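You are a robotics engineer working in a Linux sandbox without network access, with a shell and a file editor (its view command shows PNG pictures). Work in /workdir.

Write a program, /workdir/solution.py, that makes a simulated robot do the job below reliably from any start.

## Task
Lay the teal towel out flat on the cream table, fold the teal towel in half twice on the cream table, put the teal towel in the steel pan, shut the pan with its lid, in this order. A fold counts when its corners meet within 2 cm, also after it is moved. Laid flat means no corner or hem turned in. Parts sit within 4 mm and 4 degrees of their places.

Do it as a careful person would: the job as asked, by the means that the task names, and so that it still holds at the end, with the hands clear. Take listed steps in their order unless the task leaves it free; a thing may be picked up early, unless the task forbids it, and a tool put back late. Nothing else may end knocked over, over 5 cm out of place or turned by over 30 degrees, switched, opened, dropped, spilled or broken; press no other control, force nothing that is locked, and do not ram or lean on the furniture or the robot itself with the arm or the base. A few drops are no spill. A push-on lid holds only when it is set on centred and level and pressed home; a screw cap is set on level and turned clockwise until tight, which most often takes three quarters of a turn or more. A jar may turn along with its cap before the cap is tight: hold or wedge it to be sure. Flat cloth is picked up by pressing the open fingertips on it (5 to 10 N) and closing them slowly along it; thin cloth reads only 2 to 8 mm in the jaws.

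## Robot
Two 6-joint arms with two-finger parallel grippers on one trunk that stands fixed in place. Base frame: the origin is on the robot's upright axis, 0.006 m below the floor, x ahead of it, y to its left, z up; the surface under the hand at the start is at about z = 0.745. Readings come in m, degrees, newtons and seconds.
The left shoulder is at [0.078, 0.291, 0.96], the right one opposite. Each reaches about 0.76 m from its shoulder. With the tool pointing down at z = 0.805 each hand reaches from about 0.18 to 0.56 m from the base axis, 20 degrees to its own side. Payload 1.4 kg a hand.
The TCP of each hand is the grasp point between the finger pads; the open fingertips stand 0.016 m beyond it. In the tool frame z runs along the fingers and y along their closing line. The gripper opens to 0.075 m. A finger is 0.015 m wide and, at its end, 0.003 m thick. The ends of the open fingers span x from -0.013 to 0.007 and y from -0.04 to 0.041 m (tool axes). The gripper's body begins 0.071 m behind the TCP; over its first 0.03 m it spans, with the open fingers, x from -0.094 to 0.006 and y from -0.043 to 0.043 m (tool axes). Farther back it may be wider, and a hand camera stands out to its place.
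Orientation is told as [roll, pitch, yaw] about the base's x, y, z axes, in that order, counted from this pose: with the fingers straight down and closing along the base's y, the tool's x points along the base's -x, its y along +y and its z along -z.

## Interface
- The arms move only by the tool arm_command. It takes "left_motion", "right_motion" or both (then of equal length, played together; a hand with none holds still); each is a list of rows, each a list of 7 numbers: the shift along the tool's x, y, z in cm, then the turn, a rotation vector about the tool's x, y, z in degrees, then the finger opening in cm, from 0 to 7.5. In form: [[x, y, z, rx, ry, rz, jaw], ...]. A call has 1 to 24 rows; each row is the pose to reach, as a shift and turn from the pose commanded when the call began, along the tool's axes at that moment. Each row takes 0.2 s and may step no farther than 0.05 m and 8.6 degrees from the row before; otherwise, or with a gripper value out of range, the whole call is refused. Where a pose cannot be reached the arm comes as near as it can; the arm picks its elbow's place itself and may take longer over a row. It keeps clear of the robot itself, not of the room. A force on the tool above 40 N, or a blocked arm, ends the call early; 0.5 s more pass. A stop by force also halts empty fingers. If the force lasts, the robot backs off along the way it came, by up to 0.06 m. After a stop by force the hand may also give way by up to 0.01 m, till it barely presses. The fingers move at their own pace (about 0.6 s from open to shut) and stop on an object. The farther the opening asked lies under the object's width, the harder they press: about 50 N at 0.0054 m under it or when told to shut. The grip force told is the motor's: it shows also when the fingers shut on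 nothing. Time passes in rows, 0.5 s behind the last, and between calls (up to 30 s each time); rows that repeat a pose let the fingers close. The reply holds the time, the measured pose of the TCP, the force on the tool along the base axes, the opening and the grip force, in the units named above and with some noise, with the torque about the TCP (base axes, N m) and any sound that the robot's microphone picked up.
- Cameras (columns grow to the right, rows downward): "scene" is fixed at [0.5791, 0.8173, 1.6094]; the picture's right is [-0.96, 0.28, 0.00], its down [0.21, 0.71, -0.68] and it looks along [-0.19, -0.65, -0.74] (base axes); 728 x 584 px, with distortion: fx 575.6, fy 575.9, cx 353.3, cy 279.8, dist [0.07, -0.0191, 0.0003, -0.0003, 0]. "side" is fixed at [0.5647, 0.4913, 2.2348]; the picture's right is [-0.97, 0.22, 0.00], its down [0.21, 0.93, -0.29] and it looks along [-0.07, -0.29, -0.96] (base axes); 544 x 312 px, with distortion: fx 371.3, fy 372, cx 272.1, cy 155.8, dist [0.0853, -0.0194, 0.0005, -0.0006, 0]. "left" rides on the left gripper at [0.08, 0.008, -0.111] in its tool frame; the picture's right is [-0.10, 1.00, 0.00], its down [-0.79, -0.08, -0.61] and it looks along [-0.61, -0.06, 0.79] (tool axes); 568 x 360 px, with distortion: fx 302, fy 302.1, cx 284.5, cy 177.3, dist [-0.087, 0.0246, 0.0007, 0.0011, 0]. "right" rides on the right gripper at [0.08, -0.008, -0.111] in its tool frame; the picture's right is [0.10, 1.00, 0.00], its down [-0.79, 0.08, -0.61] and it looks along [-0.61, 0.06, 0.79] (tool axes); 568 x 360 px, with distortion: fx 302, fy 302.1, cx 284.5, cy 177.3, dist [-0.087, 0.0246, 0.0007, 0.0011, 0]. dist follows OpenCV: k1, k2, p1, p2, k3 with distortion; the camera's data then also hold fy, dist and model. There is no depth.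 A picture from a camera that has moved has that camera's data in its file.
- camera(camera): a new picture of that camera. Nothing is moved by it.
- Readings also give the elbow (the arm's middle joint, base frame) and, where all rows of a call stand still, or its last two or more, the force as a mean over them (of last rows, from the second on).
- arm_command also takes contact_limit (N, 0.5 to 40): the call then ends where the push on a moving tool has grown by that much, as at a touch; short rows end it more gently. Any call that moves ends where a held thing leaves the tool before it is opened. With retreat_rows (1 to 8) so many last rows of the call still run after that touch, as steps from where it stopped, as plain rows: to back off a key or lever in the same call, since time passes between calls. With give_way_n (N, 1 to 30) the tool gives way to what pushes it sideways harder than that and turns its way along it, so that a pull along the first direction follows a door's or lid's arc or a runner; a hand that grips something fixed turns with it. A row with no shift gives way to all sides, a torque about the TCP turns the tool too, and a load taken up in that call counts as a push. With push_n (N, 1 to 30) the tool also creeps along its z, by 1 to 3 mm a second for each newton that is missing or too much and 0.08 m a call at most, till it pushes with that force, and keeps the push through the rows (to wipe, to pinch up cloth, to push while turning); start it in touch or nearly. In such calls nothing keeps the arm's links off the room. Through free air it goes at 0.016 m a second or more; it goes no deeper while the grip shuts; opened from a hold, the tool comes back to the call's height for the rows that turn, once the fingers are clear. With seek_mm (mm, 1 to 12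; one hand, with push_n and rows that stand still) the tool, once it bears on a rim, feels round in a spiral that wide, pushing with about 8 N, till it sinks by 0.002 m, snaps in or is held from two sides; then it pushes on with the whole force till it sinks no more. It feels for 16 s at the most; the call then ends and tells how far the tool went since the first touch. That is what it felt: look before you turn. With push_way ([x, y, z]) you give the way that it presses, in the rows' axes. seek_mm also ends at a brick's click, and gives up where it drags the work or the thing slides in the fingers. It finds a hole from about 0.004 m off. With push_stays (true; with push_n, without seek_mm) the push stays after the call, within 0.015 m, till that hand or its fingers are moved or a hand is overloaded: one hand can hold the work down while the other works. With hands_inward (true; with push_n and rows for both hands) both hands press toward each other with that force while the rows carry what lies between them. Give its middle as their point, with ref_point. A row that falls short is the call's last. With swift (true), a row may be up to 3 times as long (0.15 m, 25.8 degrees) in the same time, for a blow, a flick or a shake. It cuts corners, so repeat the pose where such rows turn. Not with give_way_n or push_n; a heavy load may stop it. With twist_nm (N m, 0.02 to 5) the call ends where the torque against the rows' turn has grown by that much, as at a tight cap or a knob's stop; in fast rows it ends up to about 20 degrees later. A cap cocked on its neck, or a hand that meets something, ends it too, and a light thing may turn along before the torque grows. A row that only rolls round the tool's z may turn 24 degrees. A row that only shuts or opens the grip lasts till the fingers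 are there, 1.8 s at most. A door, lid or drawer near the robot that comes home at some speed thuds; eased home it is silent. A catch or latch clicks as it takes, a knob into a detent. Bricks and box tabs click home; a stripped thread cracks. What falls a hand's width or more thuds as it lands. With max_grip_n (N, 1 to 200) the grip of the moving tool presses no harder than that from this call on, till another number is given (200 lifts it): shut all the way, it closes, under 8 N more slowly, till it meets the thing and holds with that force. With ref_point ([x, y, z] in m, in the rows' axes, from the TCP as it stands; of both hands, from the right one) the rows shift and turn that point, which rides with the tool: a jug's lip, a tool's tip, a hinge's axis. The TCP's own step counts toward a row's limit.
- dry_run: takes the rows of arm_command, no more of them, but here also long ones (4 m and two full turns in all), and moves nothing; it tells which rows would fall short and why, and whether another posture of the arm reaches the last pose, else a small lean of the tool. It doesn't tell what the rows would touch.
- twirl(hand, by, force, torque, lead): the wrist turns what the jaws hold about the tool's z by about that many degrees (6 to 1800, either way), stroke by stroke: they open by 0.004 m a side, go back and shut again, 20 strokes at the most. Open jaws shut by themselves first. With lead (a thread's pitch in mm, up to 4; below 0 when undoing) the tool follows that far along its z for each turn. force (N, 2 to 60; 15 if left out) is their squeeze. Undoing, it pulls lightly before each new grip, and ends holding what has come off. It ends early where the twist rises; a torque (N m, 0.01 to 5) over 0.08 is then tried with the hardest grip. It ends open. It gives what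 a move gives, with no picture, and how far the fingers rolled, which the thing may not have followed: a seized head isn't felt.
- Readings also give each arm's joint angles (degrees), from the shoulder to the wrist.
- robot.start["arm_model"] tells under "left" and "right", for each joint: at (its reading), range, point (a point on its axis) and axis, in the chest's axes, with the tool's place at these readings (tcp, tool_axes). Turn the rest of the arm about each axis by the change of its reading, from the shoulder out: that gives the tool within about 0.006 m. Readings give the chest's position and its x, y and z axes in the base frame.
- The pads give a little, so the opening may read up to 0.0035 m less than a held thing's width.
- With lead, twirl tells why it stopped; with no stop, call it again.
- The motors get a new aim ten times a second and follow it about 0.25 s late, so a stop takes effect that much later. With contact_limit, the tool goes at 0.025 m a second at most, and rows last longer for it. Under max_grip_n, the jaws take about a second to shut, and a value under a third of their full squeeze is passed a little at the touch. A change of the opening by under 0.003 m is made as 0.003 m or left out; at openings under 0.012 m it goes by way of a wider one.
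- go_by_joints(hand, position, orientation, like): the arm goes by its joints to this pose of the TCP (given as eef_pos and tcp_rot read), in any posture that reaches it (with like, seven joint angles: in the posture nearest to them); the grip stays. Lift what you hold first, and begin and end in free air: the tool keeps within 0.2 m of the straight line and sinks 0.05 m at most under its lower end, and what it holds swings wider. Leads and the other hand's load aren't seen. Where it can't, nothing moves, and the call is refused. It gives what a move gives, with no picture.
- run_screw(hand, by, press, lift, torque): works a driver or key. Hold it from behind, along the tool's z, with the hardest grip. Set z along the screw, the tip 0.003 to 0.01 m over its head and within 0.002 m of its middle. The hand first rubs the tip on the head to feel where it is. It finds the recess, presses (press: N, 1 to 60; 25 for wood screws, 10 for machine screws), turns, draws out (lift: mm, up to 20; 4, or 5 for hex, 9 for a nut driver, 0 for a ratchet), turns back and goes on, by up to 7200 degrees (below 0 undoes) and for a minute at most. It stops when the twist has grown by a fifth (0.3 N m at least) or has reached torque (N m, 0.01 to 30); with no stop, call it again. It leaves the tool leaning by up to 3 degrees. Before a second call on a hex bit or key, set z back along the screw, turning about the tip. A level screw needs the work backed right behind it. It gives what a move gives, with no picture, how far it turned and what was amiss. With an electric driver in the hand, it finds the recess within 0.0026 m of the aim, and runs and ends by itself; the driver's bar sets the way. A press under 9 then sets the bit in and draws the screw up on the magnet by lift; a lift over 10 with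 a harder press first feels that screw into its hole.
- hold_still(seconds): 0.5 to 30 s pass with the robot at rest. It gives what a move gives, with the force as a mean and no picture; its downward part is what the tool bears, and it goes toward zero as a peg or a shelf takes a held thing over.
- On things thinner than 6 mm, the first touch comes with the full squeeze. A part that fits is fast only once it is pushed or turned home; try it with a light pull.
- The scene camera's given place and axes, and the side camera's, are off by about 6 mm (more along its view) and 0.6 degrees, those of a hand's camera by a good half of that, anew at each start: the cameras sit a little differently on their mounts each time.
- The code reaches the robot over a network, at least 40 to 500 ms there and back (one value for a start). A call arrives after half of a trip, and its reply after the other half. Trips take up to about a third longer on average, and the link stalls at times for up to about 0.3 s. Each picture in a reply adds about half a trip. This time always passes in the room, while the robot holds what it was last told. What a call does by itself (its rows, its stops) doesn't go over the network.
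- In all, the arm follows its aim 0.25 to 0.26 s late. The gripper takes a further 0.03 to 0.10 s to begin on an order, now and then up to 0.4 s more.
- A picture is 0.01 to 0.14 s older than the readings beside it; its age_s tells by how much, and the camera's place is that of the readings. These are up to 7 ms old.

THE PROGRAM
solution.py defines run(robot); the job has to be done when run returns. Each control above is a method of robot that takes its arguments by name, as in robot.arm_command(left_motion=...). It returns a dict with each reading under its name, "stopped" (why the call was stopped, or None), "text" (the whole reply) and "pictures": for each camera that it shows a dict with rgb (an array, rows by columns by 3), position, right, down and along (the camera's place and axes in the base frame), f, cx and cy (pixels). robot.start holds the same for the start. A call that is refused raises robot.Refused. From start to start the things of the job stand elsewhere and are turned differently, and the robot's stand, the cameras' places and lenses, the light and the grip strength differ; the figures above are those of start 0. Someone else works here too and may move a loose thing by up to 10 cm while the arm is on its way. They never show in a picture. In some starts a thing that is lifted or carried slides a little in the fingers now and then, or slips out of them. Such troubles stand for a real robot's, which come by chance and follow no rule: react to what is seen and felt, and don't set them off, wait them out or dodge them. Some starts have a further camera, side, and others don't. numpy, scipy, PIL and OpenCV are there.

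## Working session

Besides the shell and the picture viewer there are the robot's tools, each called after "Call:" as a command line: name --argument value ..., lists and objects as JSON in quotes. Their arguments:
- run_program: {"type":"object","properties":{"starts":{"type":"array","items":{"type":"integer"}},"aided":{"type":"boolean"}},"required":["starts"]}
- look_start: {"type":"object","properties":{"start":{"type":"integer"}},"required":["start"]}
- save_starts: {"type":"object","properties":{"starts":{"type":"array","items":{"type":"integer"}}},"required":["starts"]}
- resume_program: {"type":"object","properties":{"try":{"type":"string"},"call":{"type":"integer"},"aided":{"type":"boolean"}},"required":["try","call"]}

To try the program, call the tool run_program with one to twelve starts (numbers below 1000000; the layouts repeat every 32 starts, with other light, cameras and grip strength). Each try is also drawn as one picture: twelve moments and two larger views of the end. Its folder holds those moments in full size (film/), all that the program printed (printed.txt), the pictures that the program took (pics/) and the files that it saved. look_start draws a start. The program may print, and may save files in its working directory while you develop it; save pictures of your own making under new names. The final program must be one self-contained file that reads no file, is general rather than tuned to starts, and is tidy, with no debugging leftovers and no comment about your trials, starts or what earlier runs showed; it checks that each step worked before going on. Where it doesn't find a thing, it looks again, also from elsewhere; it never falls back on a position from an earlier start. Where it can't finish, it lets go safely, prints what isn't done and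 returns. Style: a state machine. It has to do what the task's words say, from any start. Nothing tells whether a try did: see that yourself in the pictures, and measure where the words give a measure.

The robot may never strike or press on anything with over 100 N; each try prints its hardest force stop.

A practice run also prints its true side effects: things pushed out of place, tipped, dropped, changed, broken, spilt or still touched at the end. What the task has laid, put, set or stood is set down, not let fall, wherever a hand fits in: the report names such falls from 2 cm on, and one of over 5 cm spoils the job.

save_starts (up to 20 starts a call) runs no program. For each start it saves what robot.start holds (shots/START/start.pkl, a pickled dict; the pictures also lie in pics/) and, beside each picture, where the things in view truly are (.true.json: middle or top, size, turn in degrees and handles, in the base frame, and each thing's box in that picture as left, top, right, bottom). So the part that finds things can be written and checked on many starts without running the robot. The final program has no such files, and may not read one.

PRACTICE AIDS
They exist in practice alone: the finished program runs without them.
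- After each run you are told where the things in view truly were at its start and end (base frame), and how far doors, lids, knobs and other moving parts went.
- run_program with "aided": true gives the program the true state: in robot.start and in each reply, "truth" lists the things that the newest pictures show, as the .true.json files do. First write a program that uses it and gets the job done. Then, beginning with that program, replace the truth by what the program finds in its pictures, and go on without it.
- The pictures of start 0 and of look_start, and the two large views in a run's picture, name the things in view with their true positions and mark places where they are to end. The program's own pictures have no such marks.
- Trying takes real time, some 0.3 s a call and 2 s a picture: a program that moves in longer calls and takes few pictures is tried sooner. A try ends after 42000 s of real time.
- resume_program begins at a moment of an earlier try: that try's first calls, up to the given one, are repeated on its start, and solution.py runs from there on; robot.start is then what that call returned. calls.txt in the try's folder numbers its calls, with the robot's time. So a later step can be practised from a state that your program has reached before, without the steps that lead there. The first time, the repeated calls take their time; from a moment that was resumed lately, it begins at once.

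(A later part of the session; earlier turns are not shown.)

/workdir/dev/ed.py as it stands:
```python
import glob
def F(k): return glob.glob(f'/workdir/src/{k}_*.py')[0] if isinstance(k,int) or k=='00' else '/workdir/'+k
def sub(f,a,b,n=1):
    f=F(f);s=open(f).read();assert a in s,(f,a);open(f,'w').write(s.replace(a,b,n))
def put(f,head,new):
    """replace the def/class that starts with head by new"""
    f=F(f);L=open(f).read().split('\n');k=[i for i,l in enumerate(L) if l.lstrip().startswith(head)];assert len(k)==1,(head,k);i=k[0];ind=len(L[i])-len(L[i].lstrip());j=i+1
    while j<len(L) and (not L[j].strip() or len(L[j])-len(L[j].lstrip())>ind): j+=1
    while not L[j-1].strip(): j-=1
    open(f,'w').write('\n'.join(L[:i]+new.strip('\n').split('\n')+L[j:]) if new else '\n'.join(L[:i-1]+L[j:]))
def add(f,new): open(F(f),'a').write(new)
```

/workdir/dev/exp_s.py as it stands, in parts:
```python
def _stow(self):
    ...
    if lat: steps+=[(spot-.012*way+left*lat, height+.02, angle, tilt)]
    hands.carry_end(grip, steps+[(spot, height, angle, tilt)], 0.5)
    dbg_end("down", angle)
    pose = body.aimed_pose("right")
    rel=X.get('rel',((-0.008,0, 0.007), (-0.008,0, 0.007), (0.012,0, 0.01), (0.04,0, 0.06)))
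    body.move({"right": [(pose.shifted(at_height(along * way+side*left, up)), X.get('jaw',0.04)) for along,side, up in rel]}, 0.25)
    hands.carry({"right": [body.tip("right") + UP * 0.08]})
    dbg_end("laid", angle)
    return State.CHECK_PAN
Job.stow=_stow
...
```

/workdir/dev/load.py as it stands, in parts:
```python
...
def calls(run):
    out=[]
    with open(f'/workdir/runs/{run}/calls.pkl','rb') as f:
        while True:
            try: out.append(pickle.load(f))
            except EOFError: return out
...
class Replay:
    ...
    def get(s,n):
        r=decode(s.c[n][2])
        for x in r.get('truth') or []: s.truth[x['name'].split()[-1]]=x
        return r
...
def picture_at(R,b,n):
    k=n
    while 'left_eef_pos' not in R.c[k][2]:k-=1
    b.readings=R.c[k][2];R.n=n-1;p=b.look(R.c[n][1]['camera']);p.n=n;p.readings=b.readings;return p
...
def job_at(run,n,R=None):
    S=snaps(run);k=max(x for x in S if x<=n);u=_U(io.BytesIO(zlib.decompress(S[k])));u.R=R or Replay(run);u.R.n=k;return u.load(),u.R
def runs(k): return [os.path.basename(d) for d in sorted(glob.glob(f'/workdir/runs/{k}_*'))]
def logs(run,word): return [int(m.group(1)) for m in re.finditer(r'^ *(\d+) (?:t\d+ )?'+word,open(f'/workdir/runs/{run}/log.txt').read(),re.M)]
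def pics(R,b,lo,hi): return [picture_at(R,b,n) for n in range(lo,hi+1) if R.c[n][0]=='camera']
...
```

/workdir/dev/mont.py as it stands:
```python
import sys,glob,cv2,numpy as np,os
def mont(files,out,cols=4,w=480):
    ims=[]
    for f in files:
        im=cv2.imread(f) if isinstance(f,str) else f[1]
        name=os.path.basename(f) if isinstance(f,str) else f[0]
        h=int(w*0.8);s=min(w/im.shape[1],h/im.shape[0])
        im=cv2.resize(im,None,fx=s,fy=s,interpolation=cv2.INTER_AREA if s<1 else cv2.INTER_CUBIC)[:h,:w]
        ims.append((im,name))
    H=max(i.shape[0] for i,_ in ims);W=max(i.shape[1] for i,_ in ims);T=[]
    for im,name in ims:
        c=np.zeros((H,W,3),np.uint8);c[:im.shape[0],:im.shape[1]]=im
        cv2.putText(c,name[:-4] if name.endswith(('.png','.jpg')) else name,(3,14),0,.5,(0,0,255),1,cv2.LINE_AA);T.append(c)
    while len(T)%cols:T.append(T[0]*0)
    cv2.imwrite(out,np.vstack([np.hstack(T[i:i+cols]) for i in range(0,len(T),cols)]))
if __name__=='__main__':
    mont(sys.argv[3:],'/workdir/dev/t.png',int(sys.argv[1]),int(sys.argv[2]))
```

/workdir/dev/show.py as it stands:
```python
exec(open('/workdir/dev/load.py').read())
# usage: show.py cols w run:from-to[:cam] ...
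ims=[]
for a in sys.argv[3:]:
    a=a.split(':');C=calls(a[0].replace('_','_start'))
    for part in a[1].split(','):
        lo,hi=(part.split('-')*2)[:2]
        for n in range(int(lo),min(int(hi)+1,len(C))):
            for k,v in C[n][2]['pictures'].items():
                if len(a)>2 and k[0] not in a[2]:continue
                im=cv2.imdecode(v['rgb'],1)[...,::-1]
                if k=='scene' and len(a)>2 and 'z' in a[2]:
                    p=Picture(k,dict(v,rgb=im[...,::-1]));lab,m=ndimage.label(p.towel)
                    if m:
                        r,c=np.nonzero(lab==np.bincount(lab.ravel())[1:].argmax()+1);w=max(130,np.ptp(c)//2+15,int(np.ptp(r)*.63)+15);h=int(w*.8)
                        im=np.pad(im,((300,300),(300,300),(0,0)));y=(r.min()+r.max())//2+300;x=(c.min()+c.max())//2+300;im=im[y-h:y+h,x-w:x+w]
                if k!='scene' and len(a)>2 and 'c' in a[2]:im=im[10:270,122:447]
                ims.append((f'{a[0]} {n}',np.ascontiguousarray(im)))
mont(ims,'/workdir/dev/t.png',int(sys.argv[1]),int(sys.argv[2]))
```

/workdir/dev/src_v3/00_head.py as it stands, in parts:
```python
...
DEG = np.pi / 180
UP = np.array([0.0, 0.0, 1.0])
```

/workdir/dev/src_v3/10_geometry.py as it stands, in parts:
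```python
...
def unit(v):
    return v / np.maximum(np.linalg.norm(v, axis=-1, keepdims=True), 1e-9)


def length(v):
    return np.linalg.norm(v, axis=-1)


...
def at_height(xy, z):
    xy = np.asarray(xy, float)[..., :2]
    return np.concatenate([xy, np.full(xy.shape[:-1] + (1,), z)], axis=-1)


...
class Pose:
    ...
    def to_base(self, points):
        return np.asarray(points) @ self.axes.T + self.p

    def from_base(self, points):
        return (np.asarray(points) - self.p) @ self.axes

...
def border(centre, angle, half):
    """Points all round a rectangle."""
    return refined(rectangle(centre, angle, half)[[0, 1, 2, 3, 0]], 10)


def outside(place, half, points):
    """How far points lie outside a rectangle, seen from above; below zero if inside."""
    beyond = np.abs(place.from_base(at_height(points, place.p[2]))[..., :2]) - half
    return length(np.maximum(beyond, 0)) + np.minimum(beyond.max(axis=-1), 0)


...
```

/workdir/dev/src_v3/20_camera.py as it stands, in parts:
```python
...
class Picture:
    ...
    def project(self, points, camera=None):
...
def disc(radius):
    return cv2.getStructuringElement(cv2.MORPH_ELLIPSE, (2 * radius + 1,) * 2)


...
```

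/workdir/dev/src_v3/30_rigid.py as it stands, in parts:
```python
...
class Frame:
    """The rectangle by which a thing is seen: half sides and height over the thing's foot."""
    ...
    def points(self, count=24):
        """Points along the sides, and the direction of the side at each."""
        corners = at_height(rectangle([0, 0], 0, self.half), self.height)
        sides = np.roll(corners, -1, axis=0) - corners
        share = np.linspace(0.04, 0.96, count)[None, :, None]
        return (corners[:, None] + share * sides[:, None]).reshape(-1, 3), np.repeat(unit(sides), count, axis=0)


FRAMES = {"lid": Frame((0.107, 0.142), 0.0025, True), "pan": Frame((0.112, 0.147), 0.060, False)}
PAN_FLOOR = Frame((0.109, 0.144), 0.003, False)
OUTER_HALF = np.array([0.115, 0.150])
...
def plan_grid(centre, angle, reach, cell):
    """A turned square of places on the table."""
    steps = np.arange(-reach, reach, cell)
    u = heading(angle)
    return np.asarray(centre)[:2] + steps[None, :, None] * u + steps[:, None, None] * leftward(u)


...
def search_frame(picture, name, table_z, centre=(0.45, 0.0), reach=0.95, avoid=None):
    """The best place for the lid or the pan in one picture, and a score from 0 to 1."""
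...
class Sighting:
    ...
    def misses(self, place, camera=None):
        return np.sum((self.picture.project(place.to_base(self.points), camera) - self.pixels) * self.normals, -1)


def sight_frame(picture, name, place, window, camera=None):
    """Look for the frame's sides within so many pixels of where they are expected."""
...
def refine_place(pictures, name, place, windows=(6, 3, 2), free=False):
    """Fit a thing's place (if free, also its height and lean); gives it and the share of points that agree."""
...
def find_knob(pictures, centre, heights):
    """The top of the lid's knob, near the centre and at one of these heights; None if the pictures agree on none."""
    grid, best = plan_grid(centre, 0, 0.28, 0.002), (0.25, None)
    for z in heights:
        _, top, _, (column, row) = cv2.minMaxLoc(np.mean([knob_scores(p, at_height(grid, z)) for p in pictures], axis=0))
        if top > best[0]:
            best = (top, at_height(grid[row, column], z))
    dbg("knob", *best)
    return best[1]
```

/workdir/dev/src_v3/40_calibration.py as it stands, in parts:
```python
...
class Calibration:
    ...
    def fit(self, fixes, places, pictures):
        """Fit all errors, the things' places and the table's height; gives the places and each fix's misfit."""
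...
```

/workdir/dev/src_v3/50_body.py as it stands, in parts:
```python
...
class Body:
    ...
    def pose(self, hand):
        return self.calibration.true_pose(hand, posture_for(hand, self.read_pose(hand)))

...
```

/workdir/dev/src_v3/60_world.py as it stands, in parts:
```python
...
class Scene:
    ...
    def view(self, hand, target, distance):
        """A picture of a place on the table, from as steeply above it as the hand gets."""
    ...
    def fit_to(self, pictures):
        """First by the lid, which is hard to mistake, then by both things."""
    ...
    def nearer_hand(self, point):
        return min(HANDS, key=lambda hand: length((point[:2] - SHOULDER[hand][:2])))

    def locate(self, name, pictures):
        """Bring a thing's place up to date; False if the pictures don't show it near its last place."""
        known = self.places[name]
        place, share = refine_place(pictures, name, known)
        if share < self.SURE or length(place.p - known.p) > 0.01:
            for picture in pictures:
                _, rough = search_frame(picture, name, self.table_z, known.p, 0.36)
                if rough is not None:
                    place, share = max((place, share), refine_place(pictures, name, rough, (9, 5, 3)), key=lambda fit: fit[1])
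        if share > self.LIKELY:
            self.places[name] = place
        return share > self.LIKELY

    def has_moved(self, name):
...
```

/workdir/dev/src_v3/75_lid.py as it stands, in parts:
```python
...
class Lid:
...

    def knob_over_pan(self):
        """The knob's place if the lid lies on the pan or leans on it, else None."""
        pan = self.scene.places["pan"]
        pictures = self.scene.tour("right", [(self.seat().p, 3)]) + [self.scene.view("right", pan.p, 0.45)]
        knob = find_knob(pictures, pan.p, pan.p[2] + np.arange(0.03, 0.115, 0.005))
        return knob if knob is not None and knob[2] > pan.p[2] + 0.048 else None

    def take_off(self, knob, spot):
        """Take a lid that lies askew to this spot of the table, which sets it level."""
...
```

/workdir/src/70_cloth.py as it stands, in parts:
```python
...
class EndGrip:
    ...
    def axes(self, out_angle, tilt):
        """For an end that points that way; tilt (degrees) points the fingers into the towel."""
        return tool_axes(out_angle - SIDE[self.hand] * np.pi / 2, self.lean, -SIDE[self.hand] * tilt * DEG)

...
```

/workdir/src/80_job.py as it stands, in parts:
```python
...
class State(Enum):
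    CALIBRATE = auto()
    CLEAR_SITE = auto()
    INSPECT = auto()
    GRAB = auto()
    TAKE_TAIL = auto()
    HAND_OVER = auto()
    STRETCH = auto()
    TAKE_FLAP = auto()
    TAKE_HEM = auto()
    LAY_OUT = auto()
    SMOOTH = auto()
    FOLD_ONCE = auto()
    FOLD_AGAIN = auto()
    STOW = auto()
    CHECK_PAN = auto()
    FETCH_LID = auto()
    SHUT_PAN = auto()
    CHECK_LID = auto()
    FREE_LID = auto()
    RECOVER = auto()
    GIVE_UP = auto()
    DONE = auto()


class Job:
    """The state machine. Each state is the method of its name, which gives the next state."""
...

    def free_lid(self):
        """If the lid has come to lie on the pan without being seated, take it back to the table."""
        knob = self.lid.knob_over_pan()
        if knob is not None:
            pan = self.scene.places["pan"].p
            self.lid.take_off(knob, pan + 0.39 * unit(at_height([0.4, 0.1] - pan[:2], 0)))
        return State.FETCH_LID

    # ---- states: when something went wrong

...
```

View /workdir/dev/t.png

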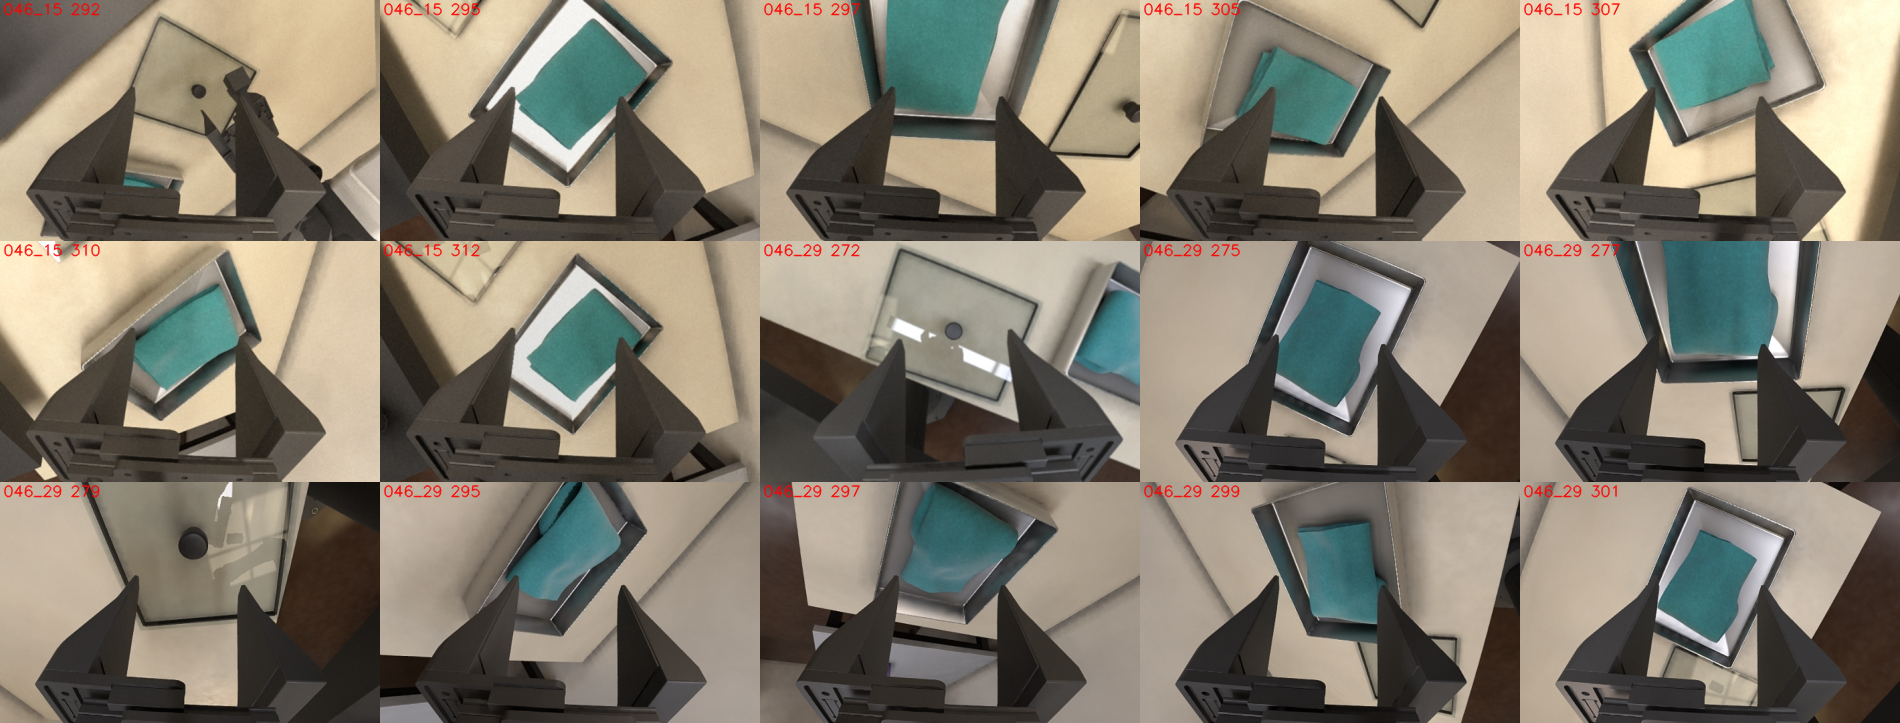

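```bash
cd /workdir && cat > dev/t31.py <<'E'
exec(open('/workdir/dev/load.py').read())
# knob grasps: where the believed TCP is against the true knob, in tool axes
for run in runs('046')+runs('039'):
    R=Replay(run);job,_=job_at(run,60,R);b=job.body
    for n,(name,kw,r) in enumerate(R.c):
        for x in r.get('truth') or []: R.truth[x['name'].split()[-1]]=x
        if kw.get('max_grip_n')==50:
            h='left' if 'left_motion' in kw else 'right';b.readings=R.c[n-1][2];p=b.pose(h);c=np.array(R.truth['lid']['centre'])
            d=p.from_base(c+UP*.012)
            nxt=next((x for m in range(n,len(R.c)) if R.c[m][0]=='camera' for x in R.c[m][2].get('truth') or [] if 'lid' in x['name']),None)
            if length(d)<.06: print(run,n,h,(d*1000).round(),'lean',round(np.arccos(-p.axes[2,2])/DEG),'open',r[h+'_opening'], '' if r[h+'_opening']>.02 else np.array(nxt['centre'])-c)
E
python3 dev/t31.py; cat src/40_calibration.py
```

```text
046_start11 40 left [ 0. -1.  4.] lean 0 open 0.0308 
046_start11 426 left [-3. -1.  2.] lean 0 open 0.0309 
046_start11 447 right [1. 2. 5.] lean 0 open 0.0308 
046_start15 41 left [-3. -3.  5.] lean 0 open 0.031 
046_start15 284 left [-8. -1.  5.] lean 0 open 0.031 
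046_start19 42 left [-1. -1.  4.] lean 0 open 0.0307 
046_start19 546 left [-2. -6.  2.] lean 0 open 0.031 
046_start19 567 right [ 2. -0.  4.] lean 0 open 0.031 
046_start2 41 left [-2. -1.  3.] lean 0 open 0.031 
046_start2 301 left [ 3. -3.  4.] lean 0 open 0.0307 
046_start2 321 right [-3. -1.  4.] lean 0 open 0.031 
046_start20 42 left [-2. -3. -1.] lean 0 open 0.031 
046_start20 265 left [-3. -3.  4.] lean 1 open 0.031 
046_start20 285 right [6. 1. 1.] lean 16 open 0.031 
046_start21 41 left [12. -6.  3.] lean 1 open 0.0309 
046_start21 278 left [-0. -4.  3.] lean 0 open 0.0309 
046_start21 299 right [0. 1. 2.] lean 0 open 0.0309 
046_start25 35 left [5. 5. 2.] lean 8 open 0.031 
046_start25 52 left [ 5. -3.  4.] lean 1 open 0.0307 
046_start28 42 left [-2. -2.  2.] lean 0 open 0.031 
046_start29 40 left [ 1. -5.  3.] lean 0 open 0.031 
046_start29 264 left [ 2. -5.  3.] lean 0 open 0.0307 
046_start29 615 right [8. 0. 3.] lean 0 open 0.031 
046_start3 42 left [-6. -2.  4.] lean 0 open 0.0308 
046_start3 952 left [-4. -7.  6.] lean 0 open 0.031 
046_start4 40 left [-2.  1.  4.] lean 0 open 0.0307 
046_start4 634 left [-1. -2.  7.] lean 0 open 0.0307 
046_start4 654 right [-0.  3.  5.] lean 1 open 0.0307 
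046_start9 48 left [ 9. -4. -2.] lean 48 open 0.0304 


# ---------------------------------------------------------------- self-calibration

TIP_CORNERS = np.array([[0.006, 0.039, FINGERTIP], [0.006, -0.039, FINGERTIP]])


class Calibration:
    """How far the joints and the cameras truly lie from what is told of them."""

    ARM_SPREAD = np.r_[np.array([0.6, 0.4, 0.4, 2, 2, 2]) * DEG, 0.002, 0.002, 0.002]
    MOUNT_SPREAD = np.array([0.003, 0.003, 0.006, 0.4 * DEG, 0.4 * DEG, 0.4 * DEG])
    PLAY = np.repeat([0.0015, 0.2 * DEG], 3)

    def __init__(self, mounts):
        self.mounts = mounts
        self.joint_errors = {hand: np.zeros(6) for hand in HANDS}
        self.arm_shifts = {hand: np.zeros(3) for hand in HANDS}
        self.mount_errors = {name: np.zeros(6) for name in HANDS + ("scene",)}

    def true_pose(self, hand, read_posture):
        return forward(hand, read_posture + self.joint_errors[hand])[0].shifted(self.arm_shifts[hand])

    def read_posture(self, hand, true_pose):
        return posture_for(hand, true_pose.shifted(-self.arm_shifts[hand])) - self.joint_errors[hand]

    def mount(self, hand):
        return self.mounts[hand].nudged(self.mount_errors[hand])

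    def camera(self, picture):
        if picture.name in HANDS:
            return self.true_pose(picture.name, picture.posture) @ self.mount(picture.name)
        return picture.told.nudged(self.mount_errors[picture.name])

    def find_fingertips(self, pictures):
        """Pairs of an open fingertip and its pixel; only the fingers are dark in all of a hand's pictures."""
        brightest = np.max([picture.smooth.mean(axis=2) for picture in pictures], axis=0)
        found = []
        for tip in TIP_CORNERS:
            left, top = pictures[0].project(tip, self.mounts[pictures[0].name]).astype(int) - 35
            patch = brightest[top:top + 85, left:left + 70]
            labels, _ = ndimage.label(patch < (np.percentile(patch, 80) + np.percentile(patch[-15:], 10)) / 2)
            finger = labels[-1][labels[-1] > 0]
            if finger.size:
                rows, columns = np.nonzero(labels == np.bincount(finger).argmax())
                end = rows <= rows.min() + 1
                if rows.min() > 3 and end.sum() < 20:
                    found.append((tip, np.array([left + columns[end].mean(), top + rows.min() - 0.5])))
        return found

    def adopt(self, x):
        """Take on errors given in units of their spread. In mid reach the TCP is read nearly true."""
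        for hand, errors in zip(HANDS, x[:30].reshape(2, 15)):
            arm = errors[:9] * self.ARM_SPREAD
            middle = Pose(np.array([0.4, 0.2 * SIDE[hand], 0.85]), TOOL_DOWN)
            self.joint_errors[hand] = arm[:6]
            self.arm_shifts[hand] = arm[6:] + middle.p - forward(hand, posture_for(hand, middle) + arm[:6])[0].p
            self.mount_errors[hand] = errors[9:] * self.MOUNT_SPREAD
        self.mount_errors["scene"] = x[30:36] * self.MOUNT_SPREAD * 1.7

    def fit(self, fixes, places, pictures):
        """Fit all errors, the things' places and the table's height; gives the places and each fix's misfit."""
        tips = [(own[0], *found) for own in ([p for p in pictures if p.name == hand] for hand in HANDS) if own
                for found in self.find_fingertips(own)]
        weights = [np.linalg.inv(np.linalg.cholesky(fix.covariance + np.diag(self.PLAY ** 2) * (fix.picture.name in HANDS)))
                   for fix in fixes]

        def placed(x):
            return {name: places[name].nudged(np.r_[0.05 * shift[:2], 0.02 * x[36], 0, 0, 0.1 * shift[2]])
                    for name, shift in zip(places, x[37:].reshape(-1, 3))}

        def misfits(x):
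            self.adopt(x)
            moved = placed(x)
            errors = [(moved[fix.name] @ fix.camera).inverse() @ self.camera(fix.picture) for fix in fixes]
            return np.array([weight @ np.r_[e.p, turn_vector(e.axes)] for weight, e in zip(weights, errors)])

        def residuals(x, scale):
            misfit = misfits(x)
            sizes = length(misfit)[:, None] + 1e-9
            return np.concatenate([(misfit * robust(sizes, scale) / sizes).ravel(), x]
                                  + [robust((p.project(tip, self.mount(p.name)) - pixel) / 1.5, scale) for p, tip, pixel in tips])

        best = np.zeros(37 + 3 * len(places))
        for scale in (12, 3):
            best = least_squares(residuals, best, args=(scale,), max_nfev=25, ftol=1e-4).x
        remaining = length(misfits(best))
        for picture in pictures:
            picture.camera = self.camera(picture)
        return placed(best), remainingTraceback (most recent call last):
  File "/workdir/dev/t31.py", line 8, in <module>
    h='left' if 'left_motion' in kw else 'right';b.readings=R.c[n-1][2];p=b.pose(h);c=np.array(R.truth['lid']['centre'])
                                                                          ~~~~~~^^^
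  File "/workdir/src/50_body.py", line 59, in pose
    return self.calibration.true_pose(hand, posture_for(hand, self.read_pose(hand)))
                                                              ~~~~~~~~~~~~~~^^^^^^
  File "/workdir/src/50_body.py", line 49, in read_pose
    spin = Rotation.from_euler("xyz", self.readings[hand + "_tcp_rot"], degrees=True).as_matrix()
                                      ~~~~~~~~~~~~~^^^^^^^^^^^^^^^^^^^
KeyError: 'left_tcp_rot'
```

```bash
cd /workdir && cat > dev/t32.py <<'E'
exec(open('/workdir/dev/load.py').read())
C=calls('046_start29')
for n in range(270,312):
    for x in C[n][2].get('truth') or []:
        if 'lid' in x['name']: print(n,C[n][0],x['centre'],x['yaw'])
E
python3 dev/t32.py | uniq -f2
```

```text
270 arm_command [0.381, 0.068, 0.751] -166.0
280 arm_command [0.388, 0.057, 0.751] -166.0
281 arm_command [0.411, 0.019, 0.751] -166.0
```

```bash
cd /workdir && cat > dev/t33.py <<'E'
exec(open('/workdir/dev/load.py').read())
ims=[]
for run in runs('046'):
    log=open(f'/workdir/runs/{run}/log.txt').read()
    if 'CHECK_PAN' not in log: continue
    ns=[int(m) for m in re.findall(r'^ +(\d+) locate .* pan err',log[log.index('STOW'):],re.M)][:5]
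    R=Replay(run);job,_=job_at(run,ns[0],R);b=job.body
    for n in ns:
        o=[]
        for mode in (0,1,2):
            p=picture_at(R,b,n);T=R.truth['pan'];known=job.scene.places['pan']
            if mode==1: p.clear_grey=np.where(cv2.dilate(p.hidden,disc(3))>0,np.float32(np.nan),p.grey)
            if mode==2: p.clear_grey=np.where(cv2.dilate(p.hidden,disc(3))|cv2.erode(p.towel,disc(4))>0,np.float32(np.nan),p.grey)
            pl,share=refine_place([p],'pan',known)
            sc,rough=search_frame(p,'pan',job.scene.table_z,known.p,.36);p2,s2=refine_place([p],'pan',rough,(9,5,3))
            o.append(f"{share:.2f} {length((pl.p-T['centre'])[:2])*1000:3.0f} > {s2:.2f} {length((p2.p-T['centre'])[:2])*1000:3.0f}")
        print(run[9:],n,p.name[0],' | '.join(o))
E
python3 dev/t33.py
```

```text
11 394 r 0.60   5 > 0.60   5 | 0.60   5 > 0.60   5 | 0.60   5 > 0.60   5
11 415 r 0.70   7 > 0.68   7 | 0.59   7 > 0.59   7 | 0.59   7 > 0.59   7
11 437 r 0.73   6 > 0.69   6 | 0.59   6 > 0.58   6 | 0.59   6 > 0.58   6
11 440 r 0.85   8 > 0.79   8 | 0.85   8 > 0.79   8 | 0.85   8 > 0.79   8
15 252 r 0.64  10 > 0.64  10 | 0.64  10 > 0.64  10 | 0.64  10 > 0.64  10
15 273 r 0.52   7 > 0.52   7 | 0.57   8 > 0.57   7 | 0.57   8 > 0.57   7
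15 295 r 0.61  10 > 0.62  10 | 0.61  10 > 0.62  10 | 0.61  10 > 0.62  10
15 297 r 0.68  13 > 0.68  13 | 0.68  13 > 0.72  41 | 0.68  13 > 0.66  13
19 514 r 0.63   1 > 0.63   0 | 0.63   1 > 0.63   0 | 0.63   1 > 0.63   0
19 535 r 0.60   3 > 0.60   3 | 0.65   1 > 0.63   1 | 0.65   1 > 0.63   1
19 557 r 0.60   2 > 0.60   2 | 0.63   1 > 0.63   1 | 0.63   1 > 0.63   1
19 560 r 0.68   3 > 0.64   3 | 0.69   3 > 0.69   2 | 0.68   3 > 0.69   2
2 264 r 0.58   2 > 0.58   2 | 0.58   2 > 0.58   2 | 0.58   2 > 0.58   2
2 285 r 0.48   4 > 0.44   4 | 0.46   4 > 0.44   4 | 0.46   4 > 0.44   4
2 286 r 0.44   1 > 0.44   1 | 0.44   4 > 0.44   4 | 0.44   4 > 0.44   4
2 290 r 0.67   1 > 0.67   1 | 0.67   1 > 0.67   1 | 0.67   1 > 0.67   1
2 312 r 0.60   2 > 0.59   2 | 0.60   2 > 0.59   2 | 0.60   2 > 0.59   2
20 232 r 0.61   3 > 0.61   3 | 0.61   3 > 0.61   3 | 0.61   3 > 0.61   3
20 254 r 0.62   3 > 0.62   3 | 0.63   1 > 0.63   1 | 0.63   1 > 0.63   1
20 276 r 0.63   4 > 0.71   3 | 0.67   1 > 0.67   1 | 0.67   1 > 0.67   1
20 278 r 0.74   4 > 0.74   4 | 0.92   5 > 0.83   5 | 0.92   5 > 0.83   5
21 246 r 0.83   2 > 0.84   2 | 0.83   2 > 0.84   2 | 0.83   2 > 0.84   2
21 267 r 0.82   1 > 0.82   1 | 0.82   1 > 0.82   1 | 0.82   1 > 0.82   1
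21 290 r 0.82   2 > 0.82   2 | 0.82   2 > 0.82   2 | 0.82   2 > 0.82   2
21 292 r 0.88   5 > 0.86   5 | 0.87   4 > 0.85   4 | 0.87   4 > 0.85   4
29 232 r 0.56   3 > 0.56   3 | 0.56   3 > 0.56   3 | 0.56   3 > 0.56   3
29 253 r 0.55   6 > 0.55   5 | 0.55   6 > 0.55   5 | 0.55   6 > 0.55   5
29 275 r 0.52   6 > 0.51   6 | 0.52   6 > 0.51   6 | 0.52   6 > 0.51   6
29 277 r 0.56   8 > 0.56   8 | 0.68   7 > 0.68   8 | 0.68   7 > 0.68   8
29 606 r 0.70   4 > 0.70   4 | 0.70   4 > 0.70   4 | 0.70   4 > 0.70   4
3 920 r 0.58   2 > 0.58   1 | 0.58   2 > 0.58   1 | 0.58   2 > 0.58   1
3 941 r 0.59   3 > 0.58   3 | 0.59   3 > 0.58   3 | 0.59   3 > 0.58   3
4 602 r 0.62   6 > 0.62   6 | 0.62   6 > 0.62   6 | 0.62   6 > 0.62   6
4 623 r 0.52   1 > 0.52   1 | 0.52   1 > 0.52   1 | 0.52   1 > 0.52   1
4 645 r 0.65   4 > 0.63   4 | 0.65   4 > 0.63   4 | 0.65   4 > 0.63   4
4 647 r 0.78   7 > 0.70   6 | 0.75   6 > 0.65   7 | 0.75   6 > 0.65   7
```

```bash
cd /workdir && cat > dev/t34.py <<'E'
exec(open('/workdir/dev/load.py').read())
ims=[]
for s,n in ((2,285),(2,264),(15,273),(15,297),(29,275),(4,623)):
    run=f'046_start{s}';R=Replay(run);job,_=job_at(run,n,R);b=job.body
    p=picture_at(R,b,n);pl,share=refine_place([p],'pan',job.scene.places['pan'])
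    im=cv2.resize(p.rgb[...,::-1],None,fx=2,fy=2,interpolation=cv2.INTER_CUBIC);S=sight_frame(p,'pan',pl,2)
    for q in p.project(pl.to_base(FRAMES['pan'].points()[0])): cv2.circle(im,tuple((q*2+.5).round().astype(int).tolist()),1,(255,0,0),-1)
    for q,m in zip(S.pixels,S.misses(pl)): cv2.circle(im,tuple((q*2+.5).round().astype(int).tolist()),2,(0,255,0) if abs(m)<1.5 else (0,0,255),-1)
    ims.append((f'{s} {n} {share:.2f}',np.ascontiguousarray(im[:600,200:950])))
mont(ims,'/workdir/dev/t.png',3,620)
E
python3 dev/t34.py
```

```text
(no output)
```

View /workdir/dev/t.png

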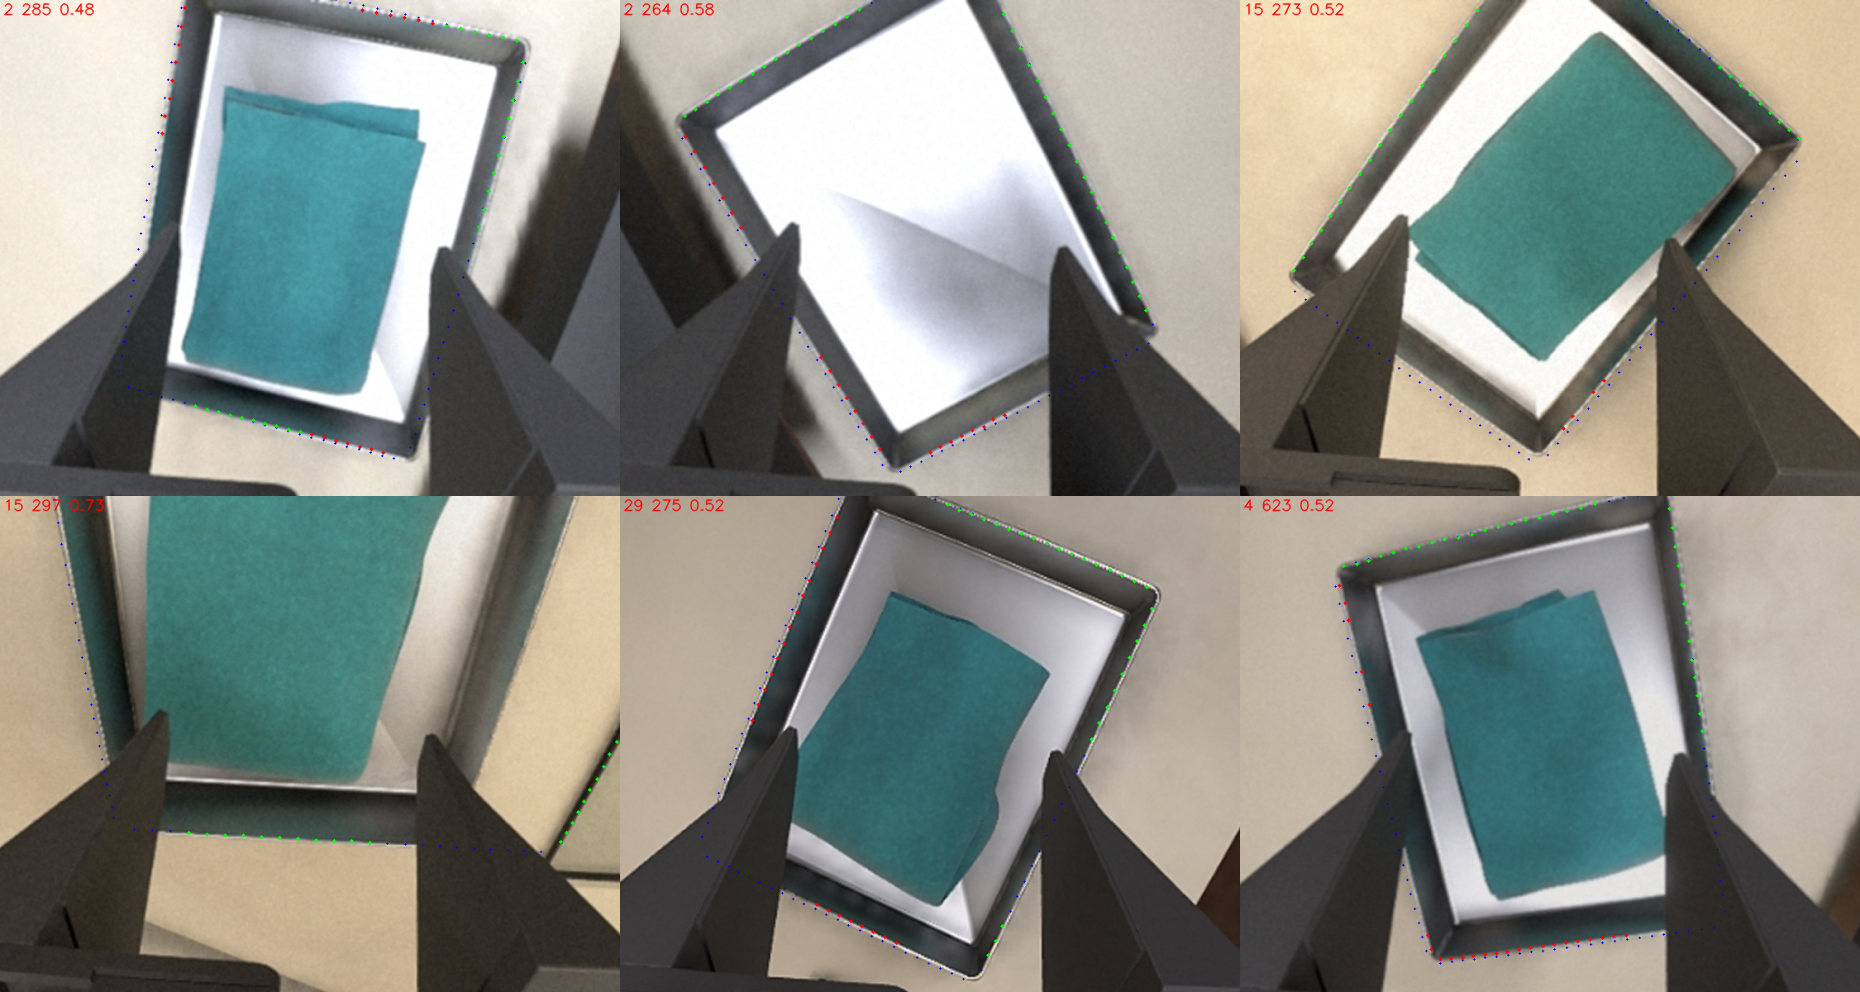

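```bash
cd /workdir && cat > dev/t35.py <<'E'
exec(open('/workdir/dev/load.py').read())
D=[];Cal=[]
for run in runs('046'):
    log=open(f'/workdir/runs/{run}/log.txt').read()
    R=Replay(run);n1=logs(run,'CLEAR_SITE')[0];job,_=job_at(run,n1,R);b=job.body
    Cal.append((run,n1))
    if 'CHECK_PAN' not in log: continue
    for n in [int(m) for m in re.findall(r'^ +(\d+) locate .* pan err',log[log.index('STOW'):],re.M)][:4]:
        D.append((picture_at(R,b,n),R.truth['pan'],job.scene.places['pan']))
for d in (0,.001,.002,.003):
    FRAMES['pan']=Frame((.112-d,.147-d),.06,False)
    r=np.array([(s,length((pl.p-T['centre'])[:2])*1000) for p,T,k in D for pl,s in [refine_place([p],'pan',k)]])
    print(d,np.percentile(r,[0,10,50,90,100],axis=0).T.ravel())
for d in (0,.002):
    FRAMES['pan']=Frame((.112-d,.147-d),.06,False);E=[]
    for run,n1 in Cal:
        R=Replay(run);old,_=job_at(run,n1,R);R.n=0;job=Job(R);b=job.body
        P=pics(R,b,1,n1);P=P[[i for i,p in enumerate(P) if p.name=='scene'][-1]:]
        job.scene.places=dict(old.scene.places);job.scene.fit_to(P)
        E.append(np.r_[job.scene.places['lid'].p+UP*.02-R.truth['lid']['centre'],job.scene.places['pan'].p+UP*.03-R.truth['pan']['centre'],refine_place(P[:1],'pan',job.scene.places['pan'])[1]/10]*1000)
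    print(d,np.round(E).T)
E
python3 dev/t35.py
```

```text
0 [ 0.442  0.527  0.618  0.823  0.881  0.522  1.14   3.791  8.233 13.453]
0.001 [ 0.528  0.652  0.908  0.965  0.983  0.855  1.002  3.203  6.915 12.064]
0.002 [ 0.68   0.76   0.941  0.983  1.     1.103  1.654  3.583  6.665 10.727]
0.003 [0.538 0.613 0.729 0.915 0.959 0.584 2.155 3.447 5.747 9.452]
0 [[  1.  -1.   0.   1.  -1.   2.   2.  -0.  -0.  -5.   1.   5.]
 [  0.   2.   5.   3.  -1.   2.   1.   2.   6.   2.  -0.   3.]
 [  1.   3.  -1.   2.  -1.  -1.  -1.  -0.   0.   3.   2.   1.]
 [  0.   1.   3.  -2.   2.  -1.   0.  -2.   1.   3.  -0. -52.]
 [ -5.  -4.   0.   0.  -3.  -3.  -2.  -1.   2.   0.  -4. -27.]
 [  1.   3.  -1.   2.  -1.  -1.  -1.  -0.   0.   3.   2.   1.]
 [ 98. 100.  99.  98.  86. 100.  95. 100.  96.  69.  97.  46.]]
0.002 [[  0.  -1.   0.   2.   0.   2.   2.  -0.  -0.  -5.   1.   5.]
 [  0.   2.   5.   2.  -0.   2.   0.   3.   7.   2.  -1.   3.]
 [  1.   3.  -0.   2.  -0.  -0.  -0.   1.   1.   4.   2.   1.]
 [ -0.  -0.   1.  -3.  -1.  -1.   0.  -2.  -1.   2.  -2. -53.]
 [ -2.  -2.   2.   2.  -3.  -2.  -2.   1.   4.   1.  -2. -29.]
 [  1.   3.  -0.   2.  -0.  -0.  -0.   1.   1.   4.   2.   1.]
 [ 97. 100. 100.  95.  86. 100.  96. 100.  99.  91.  97.  48.]]
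```

```bash
cd /workdir && python3 - <<'E'
exec(open('/workdir/dev/ed.py').read())
sub(30,'Frame((0.112, 0.147), 0.060, False)','Frame((0.1103, 0.1453), 0.060, False)')
sub(30,'plan_grid(centre, 0, 0.28, 0.002), (0.25, None)','plan_grid(centre, 0, 0.24, 0.002), (0.28, None)')
sub(60,'''        if share < self.SURE or length(place.p - known.p) > 0.01:
            for picture in pictures:
                _, rough = search_frame(picture, name, self.table_z, known.p, 0.36)
                if rough is not None:
                    place, share = max((place, share), refine_place(pictures, name, rough, (9, 5, 3)), key=lambda fit: fit[1])
''','''        if share < self.SURE or length(place.p - known.p) > 0.01:
            other = next(self.places[key] for key in FRAMES if key != name)
            for picture in pictures:
                _, rough = search_frame(picture, name, self.table_z, known.p, 0.36, avoid=other)
                if rough is not None:
                    anew, agreeing = refine_place(pictures, name, rough, (9, 5, 3))
                    if agreeing > share + 0.1:
                        place, share = anew, agreeing
''')
put(80,'def free_lid','''
    def free_lid(self):
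        """If the lid has come to lie on the pan without being seated, take it back to the table."""
        knob = None if self.lid.lies_on_table() else self.lid.knob_over_pan()
        if knob is not None:
            pan = self.scene.places["pan"].p
            self.lid.take_off(knob, pan + 0.39 * unit(at_height([0.4, 0.1] - pan[:2], 0)))
        return State.FETCH_LID
''')
sub(75,'''    def knob_over_pan(self):''','''    def lies_on_table(self):
        """Whether the lid is seen beside the pan, near its last place."""
        scene, centre = self.scene, self.scene.places["lid"].p
        if not scene.locate("lid", [scene.view(scene.nearer_hand(centre), centre, 0.45)]):
            return False
        lid = scene.places["lid"]
        return outside(scene.places["pan"], OUTER_HALF, border(lid.p, lid.yaw, OUTER_HALF)).min() > -0.01

    def knob_over_pan(self):''')
E
head -12 runs/046_start9/log.txt | cut -c1-200; grep -c locate runs/046_start9/log.txt;  head -16 runs/046_start25/log.txt | cut -c1-200; cat src/32_table.py; python3 dev/show.py 4 480 046_9:1-40:s 046_9:322-332 046_25:1-5:s 046_25:208-229
```

```text
0 t0 CALIBRATE 
     38 lid err [5, 3, 1] -0.1 pan err [-40, -41, 1] 17.5 table err [5, 16, 1] -0.1
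38 t78 CLEAR_SITE 
     41 locate scene True 0.58 moved 200 pan err [-173, 109, 1] 17.6
     43 locate left True 0.92 moved 8 lid err [8, -5, 1] -0.7
     54 site [420, -200] 0 lid gap 57
54 t113 CLEAR_SITE 
     56 locate scene True 0.59 moved 0 pan err [-173, 109, 1] 17.6
     56 site [420, -200] 0 lid gap 50
56 t117 INSPECT 
     58 locate scene True 0.59 moved 0 pan err [-173, 109, 1] 17.6
     62 shape [306, -226] yaw 0 area 0.031 size [192, 252] w [70, 141] l [246, 196] ang [109, 97, 115, 128] rag 57 | open 0.25 [[405, -224, 2], [269, -318, 2], [343, -305, 35], [249, -98, 2]]
25
0 t0 CALIBRATE 
     25 lid err [2, 1, -1] 0.3 pan err [0, -2, -1] 0.0 table err [-10, 6, -1] -0.3
25 t51 CLEAR_SITE 
     30 locate left True 0.72 moved 8 lid err [-3, 7, -1] 1.2
   STOP 37 row 14 (left hand): the held thing left the tool
   FAILED at 37 guide:1326 < swing:1580 < set_down:1590 < shift:1598 < clear_site:1778
CLEAR_SITE: something slipped out of the fingers
37 t83 RECOVER [0.0]
43 t96 CLEAR_SITE 
     45 locate scene True 0.89 moved 69 lid err [3, 1, -1] -0.2
     47 locate left True 0.67 moved 4 lid err [4, 4, -1] -0.2
     58 site [420, 340] 0 lid gap 107
58 t124 CLEAR_SITE 
     60 site [420, 340] 0 lid gap 105
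60 t128 INSPECT 
     66 shape [339, 332] yaw 36 area 0.028 size [182, 259] w [84, 122] l [262, 204] ang [104, 102, 90, 123] rag 50 | open 0.25 [[427, 368, 5], [335, 225, 4], [412, 258, 19], [233, 418, 4]]


# ---------------------------------------------------------------- finding the table and a place to work

TOWEL_HALF = np.array([0.15, 0.225])


def table_votes(picture, points, places):
    """For each point: 1 if the picture shows the table's colour there, -1 if another, 0 if it can't tell."""
    covered = cv2.dilate(picture.hidden | picture.towel, disc(4))
    pixels = picture.project(points)
    for name, place in places.items():
        corners = place.to_base(np.vstack([box_corners(box) for box in SOLIDS[name]]))
        if picture.camera.from_base(corners)[:, 2].min() > 0.05:
            cv2.fillConvexPoly(covered, cv2.convexHull(picture.project(corners).astype(np.int32)), 1)
    seen = sample(covered, pixels, 1.0) == 0
    beside = seen & (np.min([outside(place, OUTER_HALF, points) for place in places.values()], axis=0) < 0.06)
    if beside.sum() < 20:
        return np.zeros(seen.shape)
    colour = np.log(sample(picture.smooth, pixels) + 4)
    colour -= np.median(colour[beside], axis=0)
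    return seen * np.where((colour.mean(axis=-1) > -0.7) & (np.ptp(colour, axis=-1) < 0.12), 1.0, -1.0)


def find_table(pictures, places):
    """The rectangle that covers most of the table's colour; far off, where a wall may look alike, it counts little."""
    z = places["lid"].p[2]
    grid = plan_grid((0.4, 0), 0, 1.0, 0.0125)
    votes = np.clip(sum(table_votes(picture, at_height(grid, z), places) for picture in pictures), -2, 2)
    votes[(votes < 0) & np.all(np.abs(grid) < DECK[1, :2] + 0.03, axis=-1)] = 0
    middle = (places["lid"].p + places["pan"].p) / 2
    behind = (grid - middle[:2]) @ leftward(unit(places["pan"].p - middle)) > 0.1
    cells, weights = grid[votes != 0], (votes * np.where(behind & (votes > 0), 0.02, 1))[votes != 0]
    cell, best = 0.005, (-np.inf, None)
    for angle in bearing(places["lid"].p - middle) + np.arange(-140, -40) * DEG:
        frame = level_pose(middle, z, angle)
        counts, steps, _ = np.histogram2d(*frame.from_base(at_height(cells, z))[:, :2].T,
                                          np.arange(-1.2, 1.2, cell), weights=weights)
        _, top, _, (column, row) = cv2.minMaxLoc(cv2.blur(counts, (2 * TABLE_HALF[::-1] / cell).round().astype(int).tolist()))
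        if top > best[0]:
            best = (top, level_pose(frame.to_base([steps[row], steps[column], 0]), z, angle))
    return best[1]


def choose_site(table, pan):
    """Where to spread the towel (x across it, y along it): in easy reach, clear of the pan, with room for the lid."""
    centres = plan_grid((0.45, 0.05), 0, 0.3, 0.01)[:, 24:42].reshape(-1, 2)
    best = (np.inf, None)
    for yaw in np.arange(-40, 41, 5) * DEG:
        rim = centres[:, None] + np.vstack([border((0, 0), yaw, TOWEL_HALF), border((0, 0), yaw, TOWEL_HALF / 2)[::4]])
        to_pan, to_edge = outside(pan, OUTER_HALF, rim).min(axis=1), -outside(table, TABLE_HALF, rim).max(axis=1)
        to_lid = TABLE_HALF[1] - 2 * OUTER_HALF[0] - table.from_base(at_height(rim, 0))[..., 1].max(axis=1)
        lacks = [(10, 0.03 - to_pan), (1, 0.06 - to_pan), (10, 0.015 - to_edge), (2, 0.04 - to_edge),
                 (4, 0.03 - to_lid), (0.7, 0.08 - to_lid), (5, 0.265 - rim[..., 0].min(axis=1)),
                 (0.3, centres[:, 0] - 0.42), (0.3, np.abs(centres[:, 1] - 0.02))]
        for hand in HANDS:
            hem = centres + SIDE[hand] * TOWEL_HALF[1] * leftward(heading(yaw))
            lacks.append((2, length(hem - SHOULDER[hand][:2]) - 0.43))
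        cost = sum(weight * np.maximum(lack, 0) for weight, lack in lacks) + 0.2 * abs(yaw)
        if cost.min() < best[0]:
            best = (cost.min(), level_pose(centres[cost.argmin()], table.p[2], yaw))
    return best[1]
```

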